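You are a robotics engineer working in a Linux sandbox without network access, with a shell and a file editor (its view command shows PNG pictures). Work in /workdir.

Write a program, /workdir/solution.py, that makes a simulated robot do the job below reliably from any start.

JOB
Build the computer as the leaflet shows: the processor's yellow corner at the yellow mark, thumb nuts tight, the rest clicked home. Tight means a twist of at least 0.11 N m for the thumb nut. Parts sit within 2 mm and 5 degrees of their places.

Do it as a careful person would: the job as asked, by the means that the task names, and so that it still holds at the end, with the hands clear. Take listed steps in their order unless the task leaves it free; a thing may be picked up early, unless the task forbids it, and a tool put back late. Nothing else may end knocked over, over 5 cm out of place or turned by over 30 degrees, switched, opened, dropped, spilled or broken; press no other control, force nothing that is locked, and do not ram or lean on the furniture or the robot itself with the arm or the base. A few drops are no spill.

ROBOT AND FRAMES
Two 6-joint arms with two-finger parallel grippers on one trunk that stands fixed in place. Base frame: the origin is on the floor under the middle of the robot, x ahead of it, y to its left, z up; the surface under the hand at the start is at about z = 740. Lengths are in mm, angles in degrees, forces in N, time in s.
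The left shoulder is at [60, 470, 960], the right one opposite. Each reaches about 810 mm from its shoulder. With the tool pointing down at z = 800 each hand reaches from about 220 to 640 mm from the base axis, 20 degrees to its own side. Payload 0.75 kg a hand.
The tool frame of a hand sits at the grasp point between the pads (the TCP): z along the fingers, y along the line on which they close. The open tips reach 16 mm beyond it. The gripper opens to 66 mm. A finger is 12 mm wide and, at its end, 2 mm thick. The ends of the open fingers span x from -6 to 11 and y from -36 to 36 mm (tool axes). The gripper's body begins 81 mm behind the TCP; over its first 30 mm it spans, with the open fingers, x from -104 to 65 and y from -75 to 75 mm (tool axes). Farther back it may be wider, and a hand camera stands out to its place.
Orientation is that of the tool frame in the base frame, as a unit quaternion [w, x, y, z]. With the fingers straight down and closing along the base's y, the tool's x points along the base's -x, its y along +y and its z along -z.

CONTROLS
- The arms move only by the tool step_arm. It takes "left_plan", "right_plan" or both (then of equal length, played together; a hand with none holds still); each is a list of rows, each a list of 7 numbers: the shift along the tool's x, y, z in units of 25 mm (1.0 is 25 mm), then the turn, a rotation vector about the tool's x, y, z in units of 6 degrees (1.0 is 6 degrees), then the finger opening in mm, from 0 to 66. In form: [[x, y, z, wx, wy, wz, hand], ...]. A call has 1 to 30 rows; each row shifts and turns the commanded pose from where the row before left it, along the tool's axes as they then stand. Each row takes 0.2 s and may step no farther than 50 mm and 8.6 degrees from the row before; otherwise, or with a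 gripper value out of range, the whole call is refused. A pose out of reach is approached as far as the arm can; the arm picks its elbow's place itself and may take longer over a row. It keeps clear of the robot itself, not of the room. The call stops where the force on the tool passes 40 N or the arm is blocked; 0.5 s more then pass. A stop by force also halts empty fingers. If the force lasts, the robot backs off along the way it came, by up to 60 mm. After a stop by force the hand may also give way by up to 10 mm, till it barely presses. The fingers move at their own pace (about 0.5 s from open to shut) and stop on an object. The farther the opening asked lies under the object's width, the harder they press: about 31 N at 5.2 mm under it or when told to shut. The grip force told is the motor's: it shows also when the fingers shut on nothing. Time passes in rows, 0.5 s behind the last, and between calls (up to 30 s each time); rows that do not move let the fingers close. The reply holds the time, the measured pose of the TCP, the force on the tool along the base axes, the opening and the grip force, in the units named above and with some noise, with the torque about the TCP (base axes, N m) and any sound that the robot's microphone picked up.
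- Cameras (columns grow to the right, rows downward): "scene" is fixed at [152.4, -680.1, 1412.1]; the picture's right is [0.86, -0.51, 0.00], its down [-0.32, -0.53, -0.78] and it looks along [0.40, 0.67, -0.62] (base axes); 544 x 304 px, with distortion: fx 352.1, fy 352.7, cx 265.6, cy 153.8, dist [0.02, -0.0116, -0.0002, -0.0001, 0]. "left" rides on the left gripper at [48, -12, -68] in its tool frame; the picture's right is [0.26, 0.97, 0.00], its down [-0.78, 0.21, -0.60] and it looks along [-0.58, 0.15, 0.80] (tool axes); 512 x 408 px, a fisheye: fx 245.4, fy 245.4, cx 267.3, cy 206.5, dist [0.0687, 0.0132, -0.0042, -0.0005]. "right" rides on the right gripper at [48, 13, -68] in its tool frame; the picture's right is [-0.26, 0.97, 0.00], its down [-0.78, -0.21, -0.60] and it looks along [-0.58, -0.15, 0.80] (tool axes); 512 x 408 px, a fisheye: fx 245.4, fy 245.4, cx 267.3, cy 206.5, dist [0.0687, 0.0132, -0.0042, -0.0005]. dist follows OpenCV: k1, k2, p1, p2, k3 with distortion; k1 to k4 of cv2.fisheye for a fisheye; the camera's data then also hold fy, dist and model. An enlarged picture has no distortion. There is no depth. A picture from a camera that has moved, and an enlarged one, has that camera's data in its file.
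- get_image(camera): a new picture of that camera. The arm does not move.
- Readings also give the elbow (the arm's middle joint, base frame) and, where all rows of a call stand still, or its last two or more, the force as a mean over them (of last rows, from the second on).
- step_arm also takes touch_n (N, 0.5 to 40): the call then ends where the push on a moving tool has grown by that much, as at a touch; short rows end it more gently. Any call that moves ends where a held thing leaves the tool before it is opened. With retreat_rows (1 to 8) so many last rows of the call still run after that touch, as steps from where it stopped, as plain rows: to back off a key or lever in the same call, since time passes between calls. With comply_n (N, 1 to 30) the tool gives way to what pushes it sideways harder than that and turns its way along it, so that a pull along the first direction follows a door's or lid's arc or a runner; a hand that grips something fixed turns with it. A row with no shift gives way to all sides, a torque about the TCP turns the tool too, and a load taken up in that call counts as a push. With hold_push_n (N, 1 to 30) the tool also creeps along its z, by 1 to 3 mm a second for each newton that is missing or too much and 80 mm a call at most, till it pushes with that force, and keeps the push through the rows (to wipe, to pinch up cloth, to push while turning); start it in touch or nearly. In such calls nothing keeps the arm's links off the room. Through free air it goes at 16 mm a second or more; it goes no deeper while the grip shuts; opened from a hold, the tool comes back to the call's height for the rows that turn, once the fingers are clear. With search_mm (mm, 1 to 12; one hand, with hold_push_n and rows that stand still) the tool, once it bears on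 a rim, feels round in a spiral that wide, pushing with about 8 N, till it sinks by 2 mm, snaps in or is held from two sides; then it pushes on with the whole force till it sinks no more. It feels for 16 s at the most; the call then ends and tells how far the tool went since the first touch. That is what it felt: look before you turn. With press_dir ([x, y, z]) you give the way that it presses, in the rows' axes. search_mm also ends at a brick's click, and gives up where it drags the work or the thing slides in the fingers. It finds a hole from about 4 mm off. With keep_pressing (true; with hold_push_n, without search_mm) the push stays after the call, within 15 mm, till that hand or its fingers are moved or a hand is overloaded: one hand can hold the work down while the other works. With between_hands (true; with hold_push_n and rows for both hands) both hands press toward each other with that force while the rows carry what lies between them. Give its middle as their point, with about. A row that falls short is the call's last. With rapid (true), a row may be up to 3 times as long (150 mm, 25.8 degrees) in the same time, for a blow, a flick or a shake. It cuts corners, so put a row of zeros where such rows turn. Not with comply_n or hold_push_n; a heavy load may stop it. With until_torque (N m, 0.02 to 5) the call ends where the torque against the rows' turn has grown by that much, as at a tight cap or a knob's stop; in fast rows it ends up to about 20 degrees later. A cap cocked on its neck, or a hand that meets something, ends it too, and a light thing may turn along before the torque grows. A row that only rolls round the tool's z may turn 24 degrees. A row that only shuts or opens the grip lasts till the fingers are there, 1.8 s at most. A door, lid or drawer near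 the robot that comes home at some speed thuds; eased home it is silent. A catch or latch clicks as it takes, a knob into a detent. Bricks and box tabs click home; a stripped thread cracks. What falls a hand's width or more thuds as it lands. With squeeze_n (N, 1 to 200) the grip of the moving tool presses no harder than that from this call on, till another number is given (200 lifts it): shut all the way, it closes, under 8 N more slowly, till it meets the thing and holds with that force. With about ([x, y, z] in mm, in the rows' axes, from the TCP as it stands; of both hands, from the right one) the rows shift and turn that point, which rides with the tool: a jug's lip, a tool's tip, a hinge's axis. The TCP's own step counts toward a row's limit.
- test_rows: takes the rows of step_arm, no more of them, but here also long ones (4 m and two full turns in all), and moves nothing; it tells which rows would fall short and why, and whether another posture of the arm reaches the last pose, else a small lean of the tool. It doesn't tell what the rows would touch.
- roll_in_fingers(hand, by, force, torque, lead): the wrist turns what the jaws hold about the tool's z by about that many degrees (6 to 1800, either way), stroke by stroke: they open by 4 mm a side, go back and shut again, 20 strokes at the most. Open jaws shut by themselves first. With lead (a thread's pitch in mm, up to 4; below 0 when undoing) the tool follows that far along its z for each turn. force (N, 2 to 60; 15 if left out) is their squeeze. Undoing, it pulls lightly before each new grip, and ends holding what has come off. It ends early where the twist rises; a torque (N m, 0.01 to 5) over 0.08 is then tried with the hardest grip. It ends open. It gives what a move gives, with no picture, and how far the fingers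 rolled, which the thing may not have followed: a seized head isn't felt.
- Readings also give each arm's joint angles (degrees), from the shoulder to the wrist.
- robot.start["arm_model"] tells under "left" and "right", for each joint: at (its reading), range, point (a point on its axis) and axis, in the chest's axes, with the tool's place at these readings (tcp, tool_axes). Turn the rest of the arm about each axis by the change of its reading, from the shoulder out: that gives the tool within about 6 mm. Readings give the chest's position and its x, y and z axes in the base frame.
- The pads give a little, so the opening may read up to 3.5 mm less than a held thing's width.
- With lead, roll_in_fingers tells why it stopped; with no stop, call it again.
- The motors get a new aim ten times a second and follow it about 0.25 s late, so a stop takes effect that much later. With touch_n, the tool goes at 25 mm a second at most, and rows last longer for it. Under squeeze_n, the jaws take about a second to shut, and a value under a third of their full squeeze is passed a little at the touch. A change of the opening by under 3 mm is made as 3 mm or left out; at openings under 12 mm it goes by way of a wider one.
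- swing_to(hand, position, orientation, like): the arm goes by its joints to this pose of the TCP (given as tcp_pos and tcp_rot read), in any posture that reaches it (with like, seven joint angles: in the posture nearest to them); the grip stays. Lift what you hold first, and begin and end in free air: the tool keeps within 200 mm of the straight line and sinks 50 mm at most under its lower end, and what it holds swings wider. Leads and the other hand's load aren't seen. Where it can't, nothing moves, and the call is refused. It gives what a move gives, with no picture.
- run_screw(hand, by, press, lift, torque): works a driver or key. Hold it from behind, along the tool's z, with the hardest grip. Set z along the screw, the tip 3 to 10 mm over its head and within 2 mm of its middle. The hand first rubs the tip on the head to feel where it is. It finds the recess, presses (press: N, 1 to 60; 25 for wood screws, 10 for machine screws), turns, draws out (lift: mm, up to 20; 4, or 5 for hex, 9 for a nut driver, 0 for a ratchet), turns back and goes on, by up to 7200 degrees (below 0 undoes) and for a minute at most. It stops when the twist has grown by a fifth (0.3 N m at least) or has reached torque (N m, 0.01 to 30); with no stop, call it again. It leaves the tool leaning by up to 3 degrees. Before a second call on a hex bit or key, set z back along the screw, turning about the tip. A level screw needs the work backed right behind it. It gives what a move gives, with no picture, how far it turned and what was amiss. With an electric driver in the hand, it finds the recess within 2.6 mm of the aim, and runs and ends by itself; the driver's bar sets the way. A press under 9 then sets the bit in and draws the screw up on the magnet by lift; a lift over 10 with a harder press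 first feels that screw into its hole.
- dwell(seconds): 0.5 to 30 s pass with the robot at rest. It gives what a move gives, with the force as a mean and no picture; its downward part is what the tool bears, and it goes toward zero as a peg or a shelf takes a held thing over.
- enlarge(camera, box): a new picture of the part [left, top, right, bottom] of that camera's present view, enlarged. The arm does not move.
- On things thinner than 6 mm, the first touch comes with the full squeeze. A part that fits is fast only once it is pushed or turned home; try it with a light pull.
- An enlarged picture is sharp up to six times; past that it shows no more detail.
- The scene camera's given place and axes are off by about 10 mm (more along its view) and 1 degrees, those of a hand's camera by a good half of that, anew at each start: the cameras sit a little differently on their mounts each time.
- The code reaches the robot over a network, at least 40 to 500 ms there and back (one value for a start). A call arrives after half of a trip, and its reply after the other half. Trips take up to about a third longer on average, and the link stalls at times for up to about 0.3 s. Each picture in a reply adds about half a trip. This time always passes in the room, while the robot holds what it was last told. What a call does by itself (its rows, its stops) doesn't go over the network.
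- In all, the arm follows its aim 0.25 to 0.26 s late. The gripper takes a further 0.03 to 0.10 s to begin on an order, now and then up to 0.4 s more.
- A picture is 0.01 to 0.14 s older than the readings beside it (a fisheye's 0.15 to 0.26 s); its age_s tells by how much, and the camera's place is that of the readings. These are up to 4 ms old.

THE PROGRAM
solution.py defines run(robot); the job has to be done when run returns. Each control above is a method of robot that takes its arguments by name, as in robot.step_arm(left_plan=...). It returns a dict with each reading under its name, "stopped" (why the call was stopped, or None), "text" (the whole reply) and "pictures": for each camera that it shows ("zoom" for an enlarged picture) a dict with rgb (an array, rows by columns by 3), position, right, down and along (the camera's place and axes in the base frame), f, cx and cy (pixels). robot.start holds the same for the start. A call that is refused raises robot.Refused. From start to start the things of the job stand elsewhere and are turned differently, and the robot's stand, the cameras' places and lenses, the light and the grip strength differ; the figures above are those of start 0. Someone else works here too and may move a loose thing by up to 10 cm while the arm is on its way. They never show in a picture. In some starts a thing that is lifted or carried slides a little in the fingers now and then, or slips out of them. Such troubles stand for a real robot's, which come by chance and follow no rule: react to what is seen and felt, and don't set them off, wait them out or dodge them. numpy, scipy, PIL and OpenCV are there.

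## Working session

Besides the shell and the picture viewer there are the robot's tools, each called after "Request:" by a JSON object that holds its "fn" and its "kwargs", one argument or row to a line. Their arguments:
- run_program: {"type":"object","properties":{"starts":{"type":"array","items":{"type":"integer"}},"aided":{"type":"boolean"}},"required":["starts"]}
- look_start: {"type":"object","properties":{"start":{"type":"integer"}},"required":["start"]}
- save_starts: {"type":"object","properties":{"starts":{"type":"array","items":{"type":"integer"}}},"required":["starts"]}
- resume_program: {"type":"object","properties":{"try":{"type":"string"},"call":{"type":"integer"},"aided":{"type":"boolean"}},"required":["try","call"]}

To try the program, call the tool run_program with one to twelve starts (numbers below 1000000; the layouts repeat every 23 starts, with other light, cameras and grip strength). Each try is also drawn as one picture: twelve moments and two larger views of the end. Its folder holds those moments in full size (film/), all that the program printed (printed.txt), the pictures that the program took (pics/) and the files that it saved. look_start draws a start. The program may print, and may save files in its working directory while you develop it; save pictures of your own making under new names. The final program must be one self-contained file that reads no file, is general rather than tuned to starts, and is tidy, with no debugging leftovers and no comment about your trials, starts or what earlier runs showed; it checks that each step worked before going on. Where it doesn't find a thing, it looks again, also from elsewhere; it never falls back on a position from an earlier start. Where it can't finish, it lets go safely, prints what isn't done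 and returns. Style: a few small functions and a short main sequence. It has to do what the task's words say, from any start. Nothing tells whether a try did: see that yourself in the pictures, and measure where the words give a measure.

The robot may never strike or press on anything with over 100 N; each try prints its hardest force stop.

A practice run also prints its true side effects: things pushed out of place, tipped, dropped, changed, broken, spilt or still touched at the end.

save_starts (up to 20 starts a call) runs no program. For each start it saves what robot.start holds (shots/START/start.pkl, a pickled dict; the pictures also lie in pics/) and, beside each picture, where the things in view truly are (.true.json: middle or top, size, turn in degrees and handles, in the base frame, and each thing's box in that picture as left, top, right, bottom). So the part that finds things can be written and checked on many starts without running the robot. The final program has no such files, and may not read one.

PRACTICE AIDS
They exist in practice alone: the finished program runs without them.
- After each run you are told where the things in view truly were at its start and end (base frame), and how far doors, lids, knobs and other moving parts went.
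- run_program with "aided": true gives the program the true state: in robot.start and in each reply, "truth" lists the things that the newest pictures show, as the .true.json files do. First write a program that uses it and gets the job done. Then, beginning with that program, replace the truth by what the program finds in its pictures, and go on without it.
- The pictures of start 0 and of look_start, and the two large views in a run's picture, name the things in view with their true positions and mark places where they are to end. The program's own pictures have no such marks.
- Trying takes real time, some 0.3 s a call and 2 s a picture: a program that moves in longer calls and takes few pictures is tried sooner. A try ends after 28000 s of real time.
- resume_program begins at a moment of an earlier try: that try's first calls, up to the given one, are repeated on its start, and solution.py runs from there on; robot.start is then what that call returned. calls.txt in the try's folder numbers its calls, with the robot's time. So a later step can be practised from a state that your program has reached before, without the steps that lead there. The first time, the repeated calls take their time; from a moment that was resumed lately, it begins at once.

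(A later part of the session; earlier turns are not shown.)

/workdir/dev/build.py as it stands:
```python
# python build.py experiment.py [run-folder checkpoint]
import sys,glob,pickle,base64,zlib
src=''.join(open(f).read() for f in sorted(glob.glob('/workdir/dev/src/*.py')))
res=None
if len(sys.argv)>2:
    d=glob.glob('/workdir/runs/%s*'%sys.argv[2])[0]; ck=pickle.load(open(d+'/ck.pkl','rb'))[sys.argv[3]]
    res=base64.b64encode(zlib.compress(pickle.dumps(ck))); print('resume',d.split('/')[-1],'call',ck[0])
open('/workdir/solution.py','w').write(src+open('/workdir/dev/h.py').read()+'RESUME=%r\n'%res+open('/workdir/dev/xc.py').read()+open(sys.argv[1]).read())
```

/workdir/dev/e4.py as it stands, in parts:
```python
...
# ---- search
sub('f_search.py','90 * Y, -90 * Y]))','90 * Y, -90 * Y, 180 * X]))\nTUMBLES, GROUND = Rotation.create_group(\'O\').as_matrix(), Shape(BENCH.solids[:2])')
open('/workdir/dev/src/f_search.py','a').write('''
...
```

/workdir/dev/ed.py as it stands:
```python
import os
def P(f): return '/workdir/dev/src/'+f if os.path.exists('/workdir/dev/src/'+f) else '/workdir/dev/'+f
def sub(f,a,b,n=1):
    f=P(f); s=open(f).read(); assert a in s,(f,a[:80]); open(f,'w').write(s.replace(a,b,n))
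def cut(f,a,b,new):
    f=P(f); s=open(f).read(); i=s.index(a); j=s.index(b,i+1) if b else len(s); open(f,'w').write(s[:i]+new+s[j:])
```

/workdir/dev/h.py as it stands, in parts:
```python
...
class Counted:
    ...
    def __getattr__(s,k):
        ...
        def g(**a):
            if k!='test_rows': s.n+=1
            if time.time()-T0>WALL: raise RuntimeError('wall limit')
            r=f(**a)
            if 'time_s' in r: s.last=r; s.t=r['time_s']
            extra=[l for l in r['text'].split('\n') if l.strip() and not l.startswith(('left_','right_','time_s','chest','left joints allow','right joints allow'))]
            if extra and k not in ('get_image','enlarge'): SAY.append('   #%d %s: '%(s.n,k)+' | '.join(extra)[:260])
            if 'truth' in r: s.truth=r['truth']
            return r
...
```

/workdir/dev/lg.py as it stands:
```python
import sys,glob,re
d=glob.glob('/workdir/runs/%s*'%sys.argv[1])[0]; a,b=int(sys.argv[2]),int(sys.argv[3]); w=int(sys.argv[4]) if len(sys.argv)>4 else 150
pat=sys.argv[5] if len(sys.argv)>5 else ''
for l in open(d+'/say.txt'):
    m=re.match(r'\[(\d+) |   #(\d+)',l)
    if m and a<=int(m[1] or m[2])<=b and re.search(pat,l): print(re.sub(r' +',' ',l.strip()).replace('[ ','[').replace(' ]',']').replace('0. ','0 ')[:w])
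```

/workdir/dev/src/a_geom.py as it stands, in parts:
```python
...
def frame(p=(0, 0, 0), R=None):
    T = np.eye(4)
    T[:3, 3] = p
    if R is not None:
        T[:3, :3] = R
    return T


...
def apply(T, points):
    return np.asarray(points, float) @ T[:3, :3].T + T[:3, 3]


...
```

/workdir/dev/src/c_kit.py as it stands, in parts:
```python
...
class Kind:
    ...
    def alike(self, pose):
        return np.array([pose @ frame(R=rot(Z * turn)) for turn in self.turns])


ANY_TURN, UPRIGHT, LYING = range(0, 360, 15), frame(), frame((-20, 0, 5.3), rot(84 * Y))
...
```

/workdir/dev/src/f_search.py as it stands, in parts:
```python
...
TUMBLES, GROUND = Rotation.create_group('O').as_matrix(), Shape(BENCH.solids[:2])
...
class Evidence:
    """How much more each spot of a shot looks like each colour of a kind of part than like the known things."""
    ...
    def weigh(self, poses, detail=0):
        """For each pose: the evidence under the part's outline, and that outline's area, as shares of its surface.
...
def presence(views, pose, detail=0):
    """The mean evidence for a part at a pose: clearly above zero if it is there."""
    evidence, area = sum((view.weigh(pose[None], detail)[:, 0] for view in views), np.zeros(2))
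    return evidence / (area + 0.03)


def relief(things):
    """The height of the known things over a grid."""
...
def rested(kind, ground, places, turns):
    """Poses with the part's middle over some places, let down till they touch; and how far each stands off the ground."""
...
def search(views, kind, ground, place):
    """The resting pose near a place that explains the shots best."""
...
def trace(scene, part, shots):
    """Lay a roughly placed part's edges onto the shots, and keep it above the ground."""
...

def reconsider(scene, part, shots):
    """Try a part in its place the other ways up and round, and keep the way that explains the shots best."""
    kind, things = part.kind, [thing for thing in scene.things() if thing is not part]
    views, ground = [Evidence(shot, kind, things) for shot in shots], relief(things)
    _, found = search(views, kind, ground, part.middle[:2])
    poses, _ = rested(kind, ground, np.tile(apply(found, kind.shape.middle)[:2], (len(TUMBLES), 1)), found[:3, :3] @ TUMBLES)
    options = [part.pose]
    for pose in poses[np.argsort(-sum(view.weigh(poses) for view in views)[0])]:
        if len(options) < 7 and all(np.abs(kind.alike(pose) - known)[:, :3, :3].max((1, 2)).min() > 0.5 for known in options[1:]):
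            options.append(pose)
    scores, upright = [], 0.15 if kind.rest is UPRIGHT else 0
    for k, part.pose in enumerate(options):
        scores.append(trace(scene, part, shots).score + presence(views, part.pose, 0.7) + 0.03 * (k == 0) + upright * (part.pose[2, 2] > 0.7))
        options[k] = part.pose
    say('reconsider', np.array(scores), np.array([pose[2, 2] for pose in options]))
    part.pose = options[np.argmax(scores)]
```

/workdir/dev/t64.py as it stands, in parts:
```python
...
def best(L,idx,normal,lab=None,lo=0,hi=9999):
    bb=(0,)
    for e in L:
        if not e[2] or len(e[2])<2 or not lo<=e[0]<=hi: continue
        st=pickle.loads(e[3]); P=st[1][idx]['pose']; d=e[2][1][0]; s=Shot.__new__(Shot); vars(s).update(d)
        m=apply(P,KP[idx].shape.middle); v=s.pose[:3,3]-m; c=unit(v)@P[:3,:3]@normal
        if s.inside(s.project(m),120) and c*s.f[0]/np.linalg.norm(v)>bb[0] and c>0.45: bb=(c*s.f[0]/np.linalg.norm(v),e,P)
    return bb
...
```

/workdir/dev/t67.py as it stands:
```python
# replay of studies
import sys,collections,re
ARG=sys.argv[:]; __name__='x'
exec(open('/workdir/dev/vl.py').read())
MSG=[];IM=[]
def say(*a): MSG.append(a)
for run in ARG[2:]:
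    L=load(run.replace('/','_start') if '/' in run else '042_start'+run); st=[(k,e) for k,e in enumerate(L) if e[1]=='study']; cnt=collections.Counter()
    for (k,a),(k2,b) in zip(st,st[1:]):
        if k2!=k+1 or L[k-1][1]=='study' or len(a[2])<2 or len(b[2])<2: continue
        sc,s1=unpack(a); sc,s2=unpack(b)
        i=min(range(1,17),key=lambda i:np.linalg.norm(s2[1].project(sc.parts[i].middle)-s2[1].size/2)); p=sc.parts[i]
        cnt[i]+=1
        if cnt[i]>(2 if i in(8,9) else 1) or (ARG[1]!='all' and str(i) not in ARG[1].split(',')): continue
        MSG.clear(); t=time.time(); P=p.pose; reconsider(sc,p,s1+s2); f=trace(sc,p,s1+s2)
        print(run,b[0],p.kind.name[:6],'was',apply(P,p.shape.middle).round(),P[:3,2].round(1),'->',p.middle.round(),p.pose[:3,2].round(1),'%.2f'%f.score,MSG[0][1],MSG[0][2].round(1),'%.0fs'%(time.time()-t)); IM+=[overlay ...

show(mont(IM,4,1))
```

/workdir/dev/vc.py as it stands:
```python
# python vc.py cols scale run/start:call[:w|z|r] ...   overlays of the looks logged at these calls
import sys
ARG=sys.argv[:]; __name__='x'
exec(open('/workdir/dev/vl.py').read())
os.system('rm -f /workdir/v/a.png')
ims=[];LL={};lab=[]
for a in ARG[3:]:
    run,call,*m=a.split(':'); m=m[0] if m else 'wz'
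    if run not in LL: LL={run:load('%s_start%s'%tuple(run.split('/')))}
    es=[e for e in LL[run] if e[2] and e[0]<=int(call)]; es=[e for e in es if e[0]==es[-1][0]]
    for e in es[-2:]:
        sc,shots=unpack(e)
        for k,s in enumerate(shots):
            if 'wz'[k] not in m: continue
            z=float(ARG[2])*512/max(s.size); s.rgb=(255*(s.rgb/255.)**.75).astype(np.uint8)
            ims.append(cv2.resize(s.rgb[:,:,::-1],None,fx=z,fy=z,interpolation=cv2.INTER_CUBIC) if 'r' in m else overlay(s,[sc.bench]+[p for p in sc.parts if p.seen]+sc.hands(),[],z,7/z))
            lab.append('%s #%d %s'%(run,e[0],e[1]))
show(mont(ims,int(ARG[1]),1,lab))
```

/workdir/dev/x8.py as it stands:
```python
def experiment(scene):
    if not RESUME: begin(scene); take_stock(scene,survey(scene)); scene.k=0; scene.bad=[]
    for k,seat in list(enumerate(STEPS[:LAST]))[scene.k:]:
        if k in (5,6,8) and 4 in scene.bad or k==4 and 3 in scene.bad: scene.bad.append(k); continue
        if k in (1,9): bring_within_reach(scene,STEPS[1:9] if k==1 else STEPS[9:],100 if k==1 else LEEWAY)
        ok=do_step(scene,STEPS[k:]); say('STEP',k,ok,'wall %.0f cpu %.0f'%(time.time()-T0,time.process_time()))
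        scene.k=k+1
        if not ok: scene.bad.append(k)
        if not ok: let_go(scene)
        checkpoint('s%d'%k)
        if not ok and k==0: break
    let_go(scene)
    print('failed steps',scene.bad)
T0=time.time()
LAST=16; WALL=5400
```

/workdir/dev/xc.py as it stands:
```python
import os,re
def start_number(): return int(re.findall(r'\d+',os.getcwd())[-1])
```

View /workdir/v/a.png

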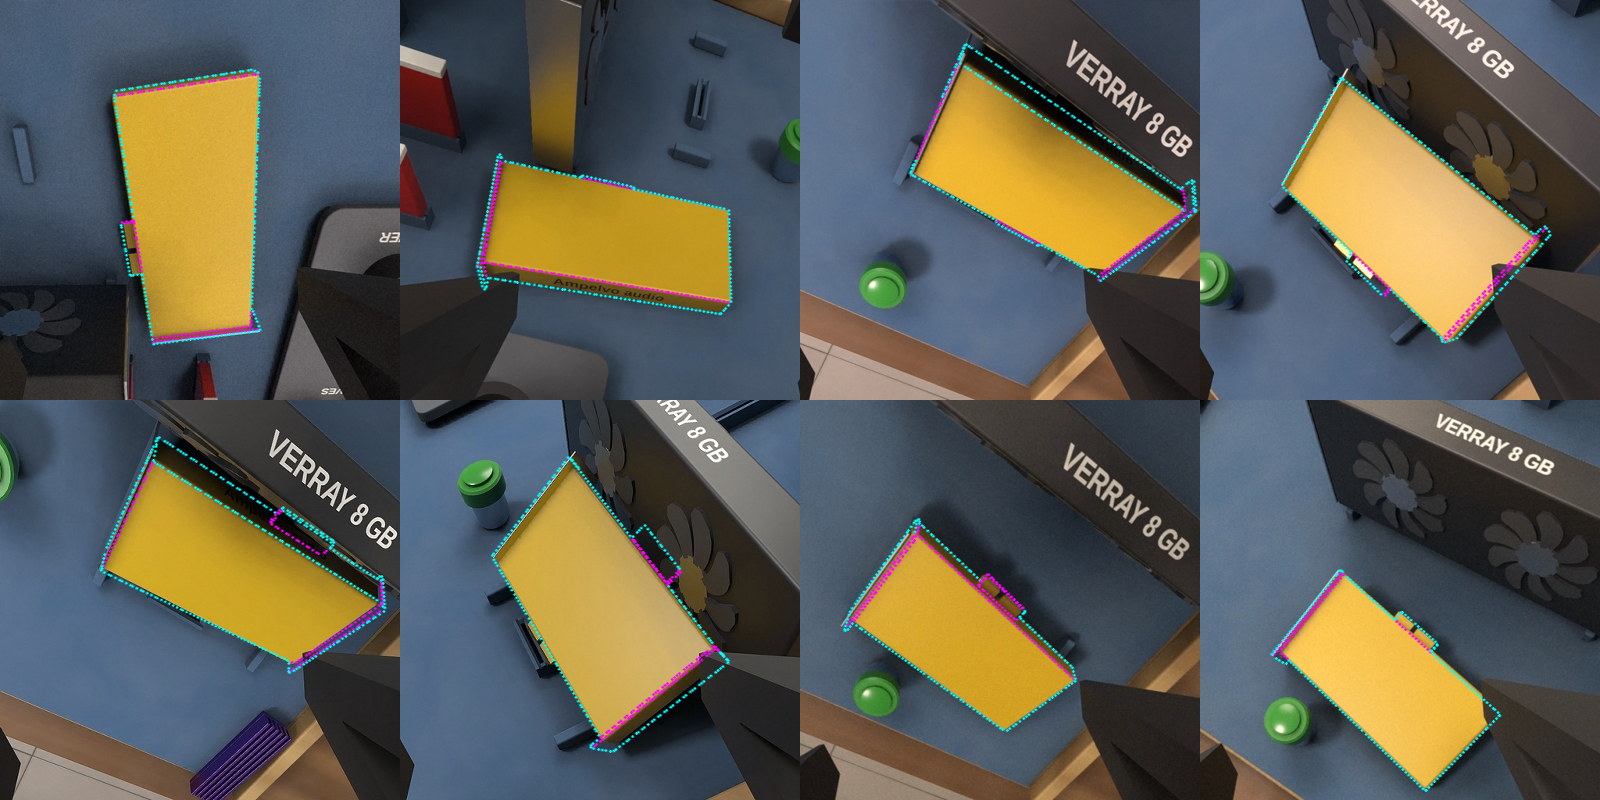

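```bash
cd /workdir/dev; python - <<'EOF'
from ed import *
cut('f_search.py','def reconsider(',None,'''def try_poses(scene, part, shots, views, poses):
    """Trace a part in its present pose and in the likeliest of some others, and keep the one that fits best."""
    kind, options, scores = part.kind, [part.pose], []
    for pose in poses[np.argsort(-sum(view.weigh(poses) for view in views)[0])]:
        if len(options) < 6 and all(np.abs(kind.alike(pose) - known)[:, :3].max((1, 2)).min() > 0.5 for known in options) and all(
                np.abs(kind.alike(pose) - known)[:, :3, :3].max((1, 2)).min() > 0.5 for known in options[1:]):
            options.append(pose)
    for k, part.pose in enumerate(options):
        score = trace(scene, part, shots).score + presence(views, part.pose, 0.7)
        scores.append(score + 0.02 * (k == 0) + 0.15 * (kind.rest is UPRIGHT and part.pose[2, 2] > 0.7))
        options[k] = part.pose
    say('reconsider', np.array(scores), np.array([pose[2, 2] for pose in options]))
    part.pose = options[np.argmax(scores)]


def reconsider(scene, part, shots):
    """Search close shots for how a part lies: on each of its sides, and then turned over in its place."""
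    kind, things = part.kind, [thing for thing in scene.things() if thing is not part]
    views, ground, middle = [Evidence(shot, kind, things) for shot in shots], relief(things), kind.shape.middle
    _, found = search(views, kind, ground, part.middle[:2])
    places = np.tile(apply(found, middle)[:2], (len(TUMBLES), 1))
    try_poses(scene, part, shots, views, rested(kind, ground, places, found[:3, :3] @ TUMBLES)[0])
    size = np.ptp(kind.hull, axis=0)
    flips = [frame(middle - R @ middle, R) for R in TUMBLES if np.allclose(np.abs(R) @ size, size, atol=1)]
    try_poses(scene, part, shots, views, part.pose @ flips)
''')
sub('f_search.py','''        if len(options) < 6 and all(np.abs(kind.alike(pose) - known)[:, :3].max((1, 2)).min() > 0.5 for known in options) and all(
                np.abs(kind.alike(pose) - known)[:, :3, :3].max((1, 2)).min() > 0.5 for known in options[1:]):
''','''        if len(options) < 6 and all(np.abs(kind.alike(pose) - known)[:, :3, :3].max((1, 2)).min() > 0.5 for known in options[1:]):
''')
sub('t67.py',"MSG[0][1],MSG[0][2].round(1)","MSG[0][1],MSG[1][1]")
EOF
(python t67.py 12,8,2 044/23 165 171 181 178 | cut -c1-190 > /tmp/a1.txt &  python t67.py 9 165 166 169 171 175 044/165 044/169 | cut -c1-190 > /tmp/a2.txt; wait); cat /tmp/a1.txt /tmp/a2.txt; for s in 165 171; do grep -n "INSTALL sound" -A22 ../runs/042_start$s/say.txt | grep -v "build\|spot\|slide" | head -18 | cut -c1-200; done
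```

```text
044/23 218 sound  was [ -56. -208.   10.] [-0.1  1.   0. ] -> [ -56. -207.    8.] [-0.1  1.  -0. ] 0.71 [ 1.09  1.06  0.85  0.88  0.91 -0.09] [1.09 1.07 0.89 0.85 0.91] 14s
165 1378 sound  was [ -62. -333.   14.] [0.9 0.1 0.5] -> [ -59. -331.   22.] [0.9 0.1 0.4] 0.62 [0.85 0.79 0.13 0.17 0.15 0.08] [0.86 0.84 0.78 0.82 0.8 ] 14s
171 1282 sound  was [ -59. -330.    6.] [-1. -0. -0.] -> [ -59. -326.   24.] [0.9 0.  0.4] 0.55 [0.74 0.69 0.73 0.26 0.26 0.22] [0.69 0.65 0.81 0.67 0.76] 14s
181 1381 fan was [-128.  -80.    8.] [-0.  0.  1.] -> [-128.  -80.    8.] [-0.  0. -1.] 0.80 [0.94 1.28 0.93 0.34 0.42 0.2 ] [1.3  1.28 0.93] 12s
181 1507 fan was [69. 86. 69.] [-0.  0.  1.] -> [70. 88. 66.] [-0.  0. -1.] 0.93 [0.93 1.32 0.92 0.35 0.33 0.29] [1.34 1.32 0.92] 13s
181 1918 sound  was [ -89. -317.   40.] [-0.4  0.   0.9] -> [-101. -319.   12.] [-1.   0.2 -0.1] 0.64 [0.46 1.02 0.77 0.84 0.89 0.32] [1.04 1.02 0.85 0.86 0.84] 14s
178 1184 fan was [-143. -377.    8.] [ 0. -0.  1.] -> [-143. -378.    8.] [ 0. -0.  1.] 0.81 [1.43 1.41 1.01 0.39 0.41 0.28] [1.43 1.41 1.01] 12s
165 884 heat s was [-189.   95.   -3.] [-0.3  0.1  0.9] -> [-193.   96.    4.] [-0.4  0.   0.9] 0.71 [1.25 0.74 1.22 0.84 0.64 0.1 ] [1.25 0.74 1.23] 13s
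165 906 heat s was [-194.   97.    6.] [-0.4  0.   0.9] -> [-194.   96.    4.] [-0.4  0.   0.9] 0.76 [1.27 1.27 0.67 0.78 0.75 0.04] [1.27 1.27 0.74] 12s
166 797 heat s was [-161. -368.    4.] [-0.7 -0.7 -0.2] -> [-163. -370.    7.] [-0.1 -0.1  1. ] 0.76 [ 1.04  0.71  1.2   0.67  0.79 -0.02] [1.21 0.65 1.19] 12s
166 817 heat s was [-165. -370.    3.] [-0.6 -0.6 -0.5] -> [-165. -370.    8.] [-0.  0.  1.] 0.81 [ 0.96  1.34  0.76  0.83  0.74 -0.19] [1.36 1.34 0.69] 12s
169 388 heat s was [-188. -149.    2.] [-0.5 -0.   0.9] -> [-187. -150.    4.] [-0.5 -0.   0.9] 0.78 [1.36 0.83 1.31 0.98 0.91 0.02] [1.36 0.95 1.34] 12s
169 428 heat s was [-187. -150.    4.] [-0.5  0.   0.9] -> [-187. -155.    3.] [-1.  0. -0.] 0.55 [ 0.58  0.87  0.89  0.46  0.57 -0.02] [0.91 0.87 0.89] 13s
171 837 heat s was [-148. -410.    3.] [ 0.  -1.  -0.3] -> [-151. -405.   10.] [0. 0. 1.] 0.70 [ 0.92  0.75  1.06  0.54  0.56 -0.22] [1.07 1.05 0.64] 13s
171 857 heat s was [-151. -402.    3.] [-0.1 -0.9 -0.5] -> [-151. -401.    7.] [-0.  0.  1.] 0.90 [ 0.85  1.37  0.74  0.68  0.71 -0.31] [1.39 1.38 0.68] 12s
175 849 heat s was [-191. -223.   -1.] [-0. -0.  1.] -> [-191. -223.    3.] [-0.4  0.   0.9] 0.77 [1.39 1.37 0.85 0.81 0.81 0.21] [1.39 1.37 0.89] 11s
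175 897 heat s was [-149.    5.    5.] [-0.2 -0.   1. ] -> [-150.    4.    8.] [-0.  0.  1.] 0.74 [1.23 1.19 0.88 0.93 0.9  0.17] [1.21 1.21 0.87] 11s
044/165 118 heat s was [-189.   94.   10.] [ 0.1 -0.1 -1. ] -> [-190.   95.    8.] [-0.8  0.1 -0.5] 0.52 [0.64 0.76 0.82 0.87 0.7  0.2 ] [0.89 0.87 0.67] 11s
044/165 152 heat s was [-195.   96.    8.] [-0.9  0.1  0.5] -> [-193.   96.    4.] [-0.5  0.1  0.9] 0.82 [1.38 0.8  0.84 0.91 0.91 0.41] [1.38 0.74 1.37] 11s
044/169 121 heat s was [-186. -150.    6.] [ 0.1 -0.  -1. ] -> [-187. -150.    4.] [-0.5 -0.   0.8] 0.75 [ 0.98  0.95  1.28  0.85  0.98 -0.19] [1.3  0.95 1.28] 11s
542:[1282 2583s] INSTALL sound card right 0.53 [   0.    -13.03   49.55 -107.28 -107.28  -33.83] 35.0 11.357660039701365
543-   #1283 swing_to: stops so far: 2
544-   #1284 step_arm: stops so far: 2
545-   #1285 dwell: stops so far: 2
547-   #1287 dwell: stops so far: 2
548-   #1290 step_arm: stops so far: 2
549-   #1291 swing_to: stops so far: 2
550-   #1292 step_arm: stops so far: 2
551-   #1293 dwell: stops so far: 2
552-[1295 2603s] pick look 0.6 [ 0.9  -0.72 -0.27  0.31 -0.77 -0.08]
554-   #1296 step_arm: stops so far: 2
555-   #1297 dwell: stops so far: 2
556-[1299 2608s] pick look 0.64 [-0.01  0.52 -0.85 -0.2  -0.37 -0.17]
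557-   #1300 step_arm: stops so far: 2
558-   #1301 step_arm: stops so far: 2
559-[1301 2612s] at grasp True [ 0.1  -0.56  0.26 -0.18 -0.27  0.08]
560-   #1302 step_arm: stops so far: 2
561-[1302 2613s] gripped 11.3 [-0.17 -0.77  0.25 -0.23 -0.2   0.05] [2.  0.8 0. ]
499:[1183 2196s] INSTALL sound card right 0.6 [   0.    -13.03   49.55 -107.28 -107.28  -33.83] 35.0 9.829975308559106
500-   #1184 swing_to: stops so far: 1
501-   #1185 step_arm: stops so far: 1
502-   #1186 dwell: stops so far: 1
504-   #1188 dwell: stops so far: 1
505-   #1191 step_arm: stops so far: 1
506-   #1192 swing_to: stops so far: 1
507-   #1193 step_arm: stops so far: 1
508-   #1194 dwell: stops so far: 1
509-[1196 2212s] pick look 0.59 [ 0.72 -1.03 -0.32 -0.25 -0.45 -0.01]
511-   #1197 step_arm: stops so far: 1
512-   #1198 dwell: stops so far: 1
513-[1200 2216s] pick look 0.59 [-0.27  0.7  -0.7  -0.08  0.15 -0.06]
514-   #1201 step_arm: stops so far: 1
515-   #1202 step_arm: stops so far: 1
516-[1202 2219s] at grasp True [-0.3   0.5   0.71  0.24  0.07  0.1 ]
517-   #1203 step_arm: stops so far: 1
518-[1203 2220s] gripped 11.2 [0.14 0.21 0.96 0.09 0.05 0.22] [-0.3  0.1 -0.7]
```

```bash
cd /workdir/dev; sed -i "s/'left joints allow','right joints allow'/'left joints allow','right joints allow','stops so far'/" h.py; for s in 165 171; do grep -v "stops so far: [0-9]*$" ../runs/042_start$s/say.txt | grep -A40 "INSTALL sound"  | grep -E "TROUBLE|set down|sight|peck|#" | head -12 | cut -c1-200; done; python build.py x8.py
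```

```text
[1315 2630s] sight True [True, True] [-1.35  9.95 15.22  7.92  0.06 -0.69] [ 0.36 -4.36  6.35 -8.85 -0.08  0.58]
[1324 2641s] sight True [True, True] [ 0.58  2.85  7.85  2.61 -0.39 -0.64] [  0.45  -3.65   7.81 -11.41   0.31   0.78]
[1334 2651s] sight True [True, True] [-0.13 11.22  9.15  9.39  0.98  0.92] [ -0.51  -5.06  11.73 -20.69  -0.28  -0.2 ]
[1334 2651s] TROUBLE the sound card has slid too far in the fingers
[1358 2685s] set down 0 0.58 [ 1.57 -0.64 -2.42  0.05 -0.55 -1.35]
[1378 2719s] TROUBLE no hand can take the sound card to its place
[1397 2751s] TROUBLE no hand can take the sound card to its place
[1415 2781s] TROUBLE no hand can take the sound card to its place
[1216 2234s] sight True [True, True] [-2.83  4.26 18.49  0.49  0.01  0.29] [ 0.05 -3.7   1.17 -0.75  0.32  0.07]
[1223 2240s] sight True [True, True] [-0.06  1.3  10.41  1.75 -0.38  0.34] [ 0.   -3.79  0.7  -2.53  0.33  0.17]
[1231 2246s] sight True [True, True] [-0.02  0.07  8.21 -1.37 -0.11 -0.47] [ 0.12 -4.75  1.56 -1.05  0.49  0.33]
[1238 2251s] sight True [True, True] [-1.19  5.76  8.93 11.09  0.49 -1.47] [  0.69  -1.06   4.79 -12.14  -0.43   1.71]
[1238 2251s] TROUBLE the sound card has slid too far in the fingers
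[1262 2279s] set down 0 3.2 [ 1.59  1.88  0.2   0.98  0.49 -0.06]
[1282 2308s] TROUBLE no hand can take the sound card to its place
[1311 2353s] TROUBLE no hand can take the sound card to its place
```

```bash
cd /workdir/dev; python lg.py 042_start171 1203 1240 200 | grep -v "stops so"; python vc.py 4 0.9 042/171:1216:z 042/171:1231:z 042/171:1238:z 042/165:1334:z
```

```text
[1203 2220s] gripped 11.2 [0.14 0.21 0.96 0.09 0.05 0.22] [-0.3 0.1 -0.7]
[1207 2223s] lifted True 11.2 [0.2 -1.75 1.73 -0.26 0.43 0.13] [0.1 -0.5 -2.7]
[1216 2234s] sight True [True, True] [-2.83 4.26 18.49 0.49 0.01 0.29] [0.05 -3.7 1.17 -0.75 0.32 0.07]
[1217 2237s] settled True [-0.19 -0.07 -0.09 -0.03 -0.31 0.51]
[1223 2240s] sight True [True, True] [-0.06 1.3 10.41 1.75 -0.38 0.34] [0 -3.79 0.7 -2.53 0.33 0.17]
[1225 2243s] settled True [0.1 -0.11 -0.85 0.09 -0.05 -0.33]
[1231 2246s] sight True [True, True] [-0.02 0.07 8.21 -1.37 -0.11 -0.47] [0.12 -4.75 1.56 -1.05 0.49 0.33]
[1232 2248s] settled True [-0.22 -0.07 -0.96 -0.16 0.13 -0.01]
[1238 2251s] sight True [True, True] [-1.19 5.76 8.93 11.09 0.49 -1.47] [0.69 -1.06 4.79 -12.14 -0.43 1.71]
[1238 2251s] TROUBLE the sound card has slid too far in the fingers
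```

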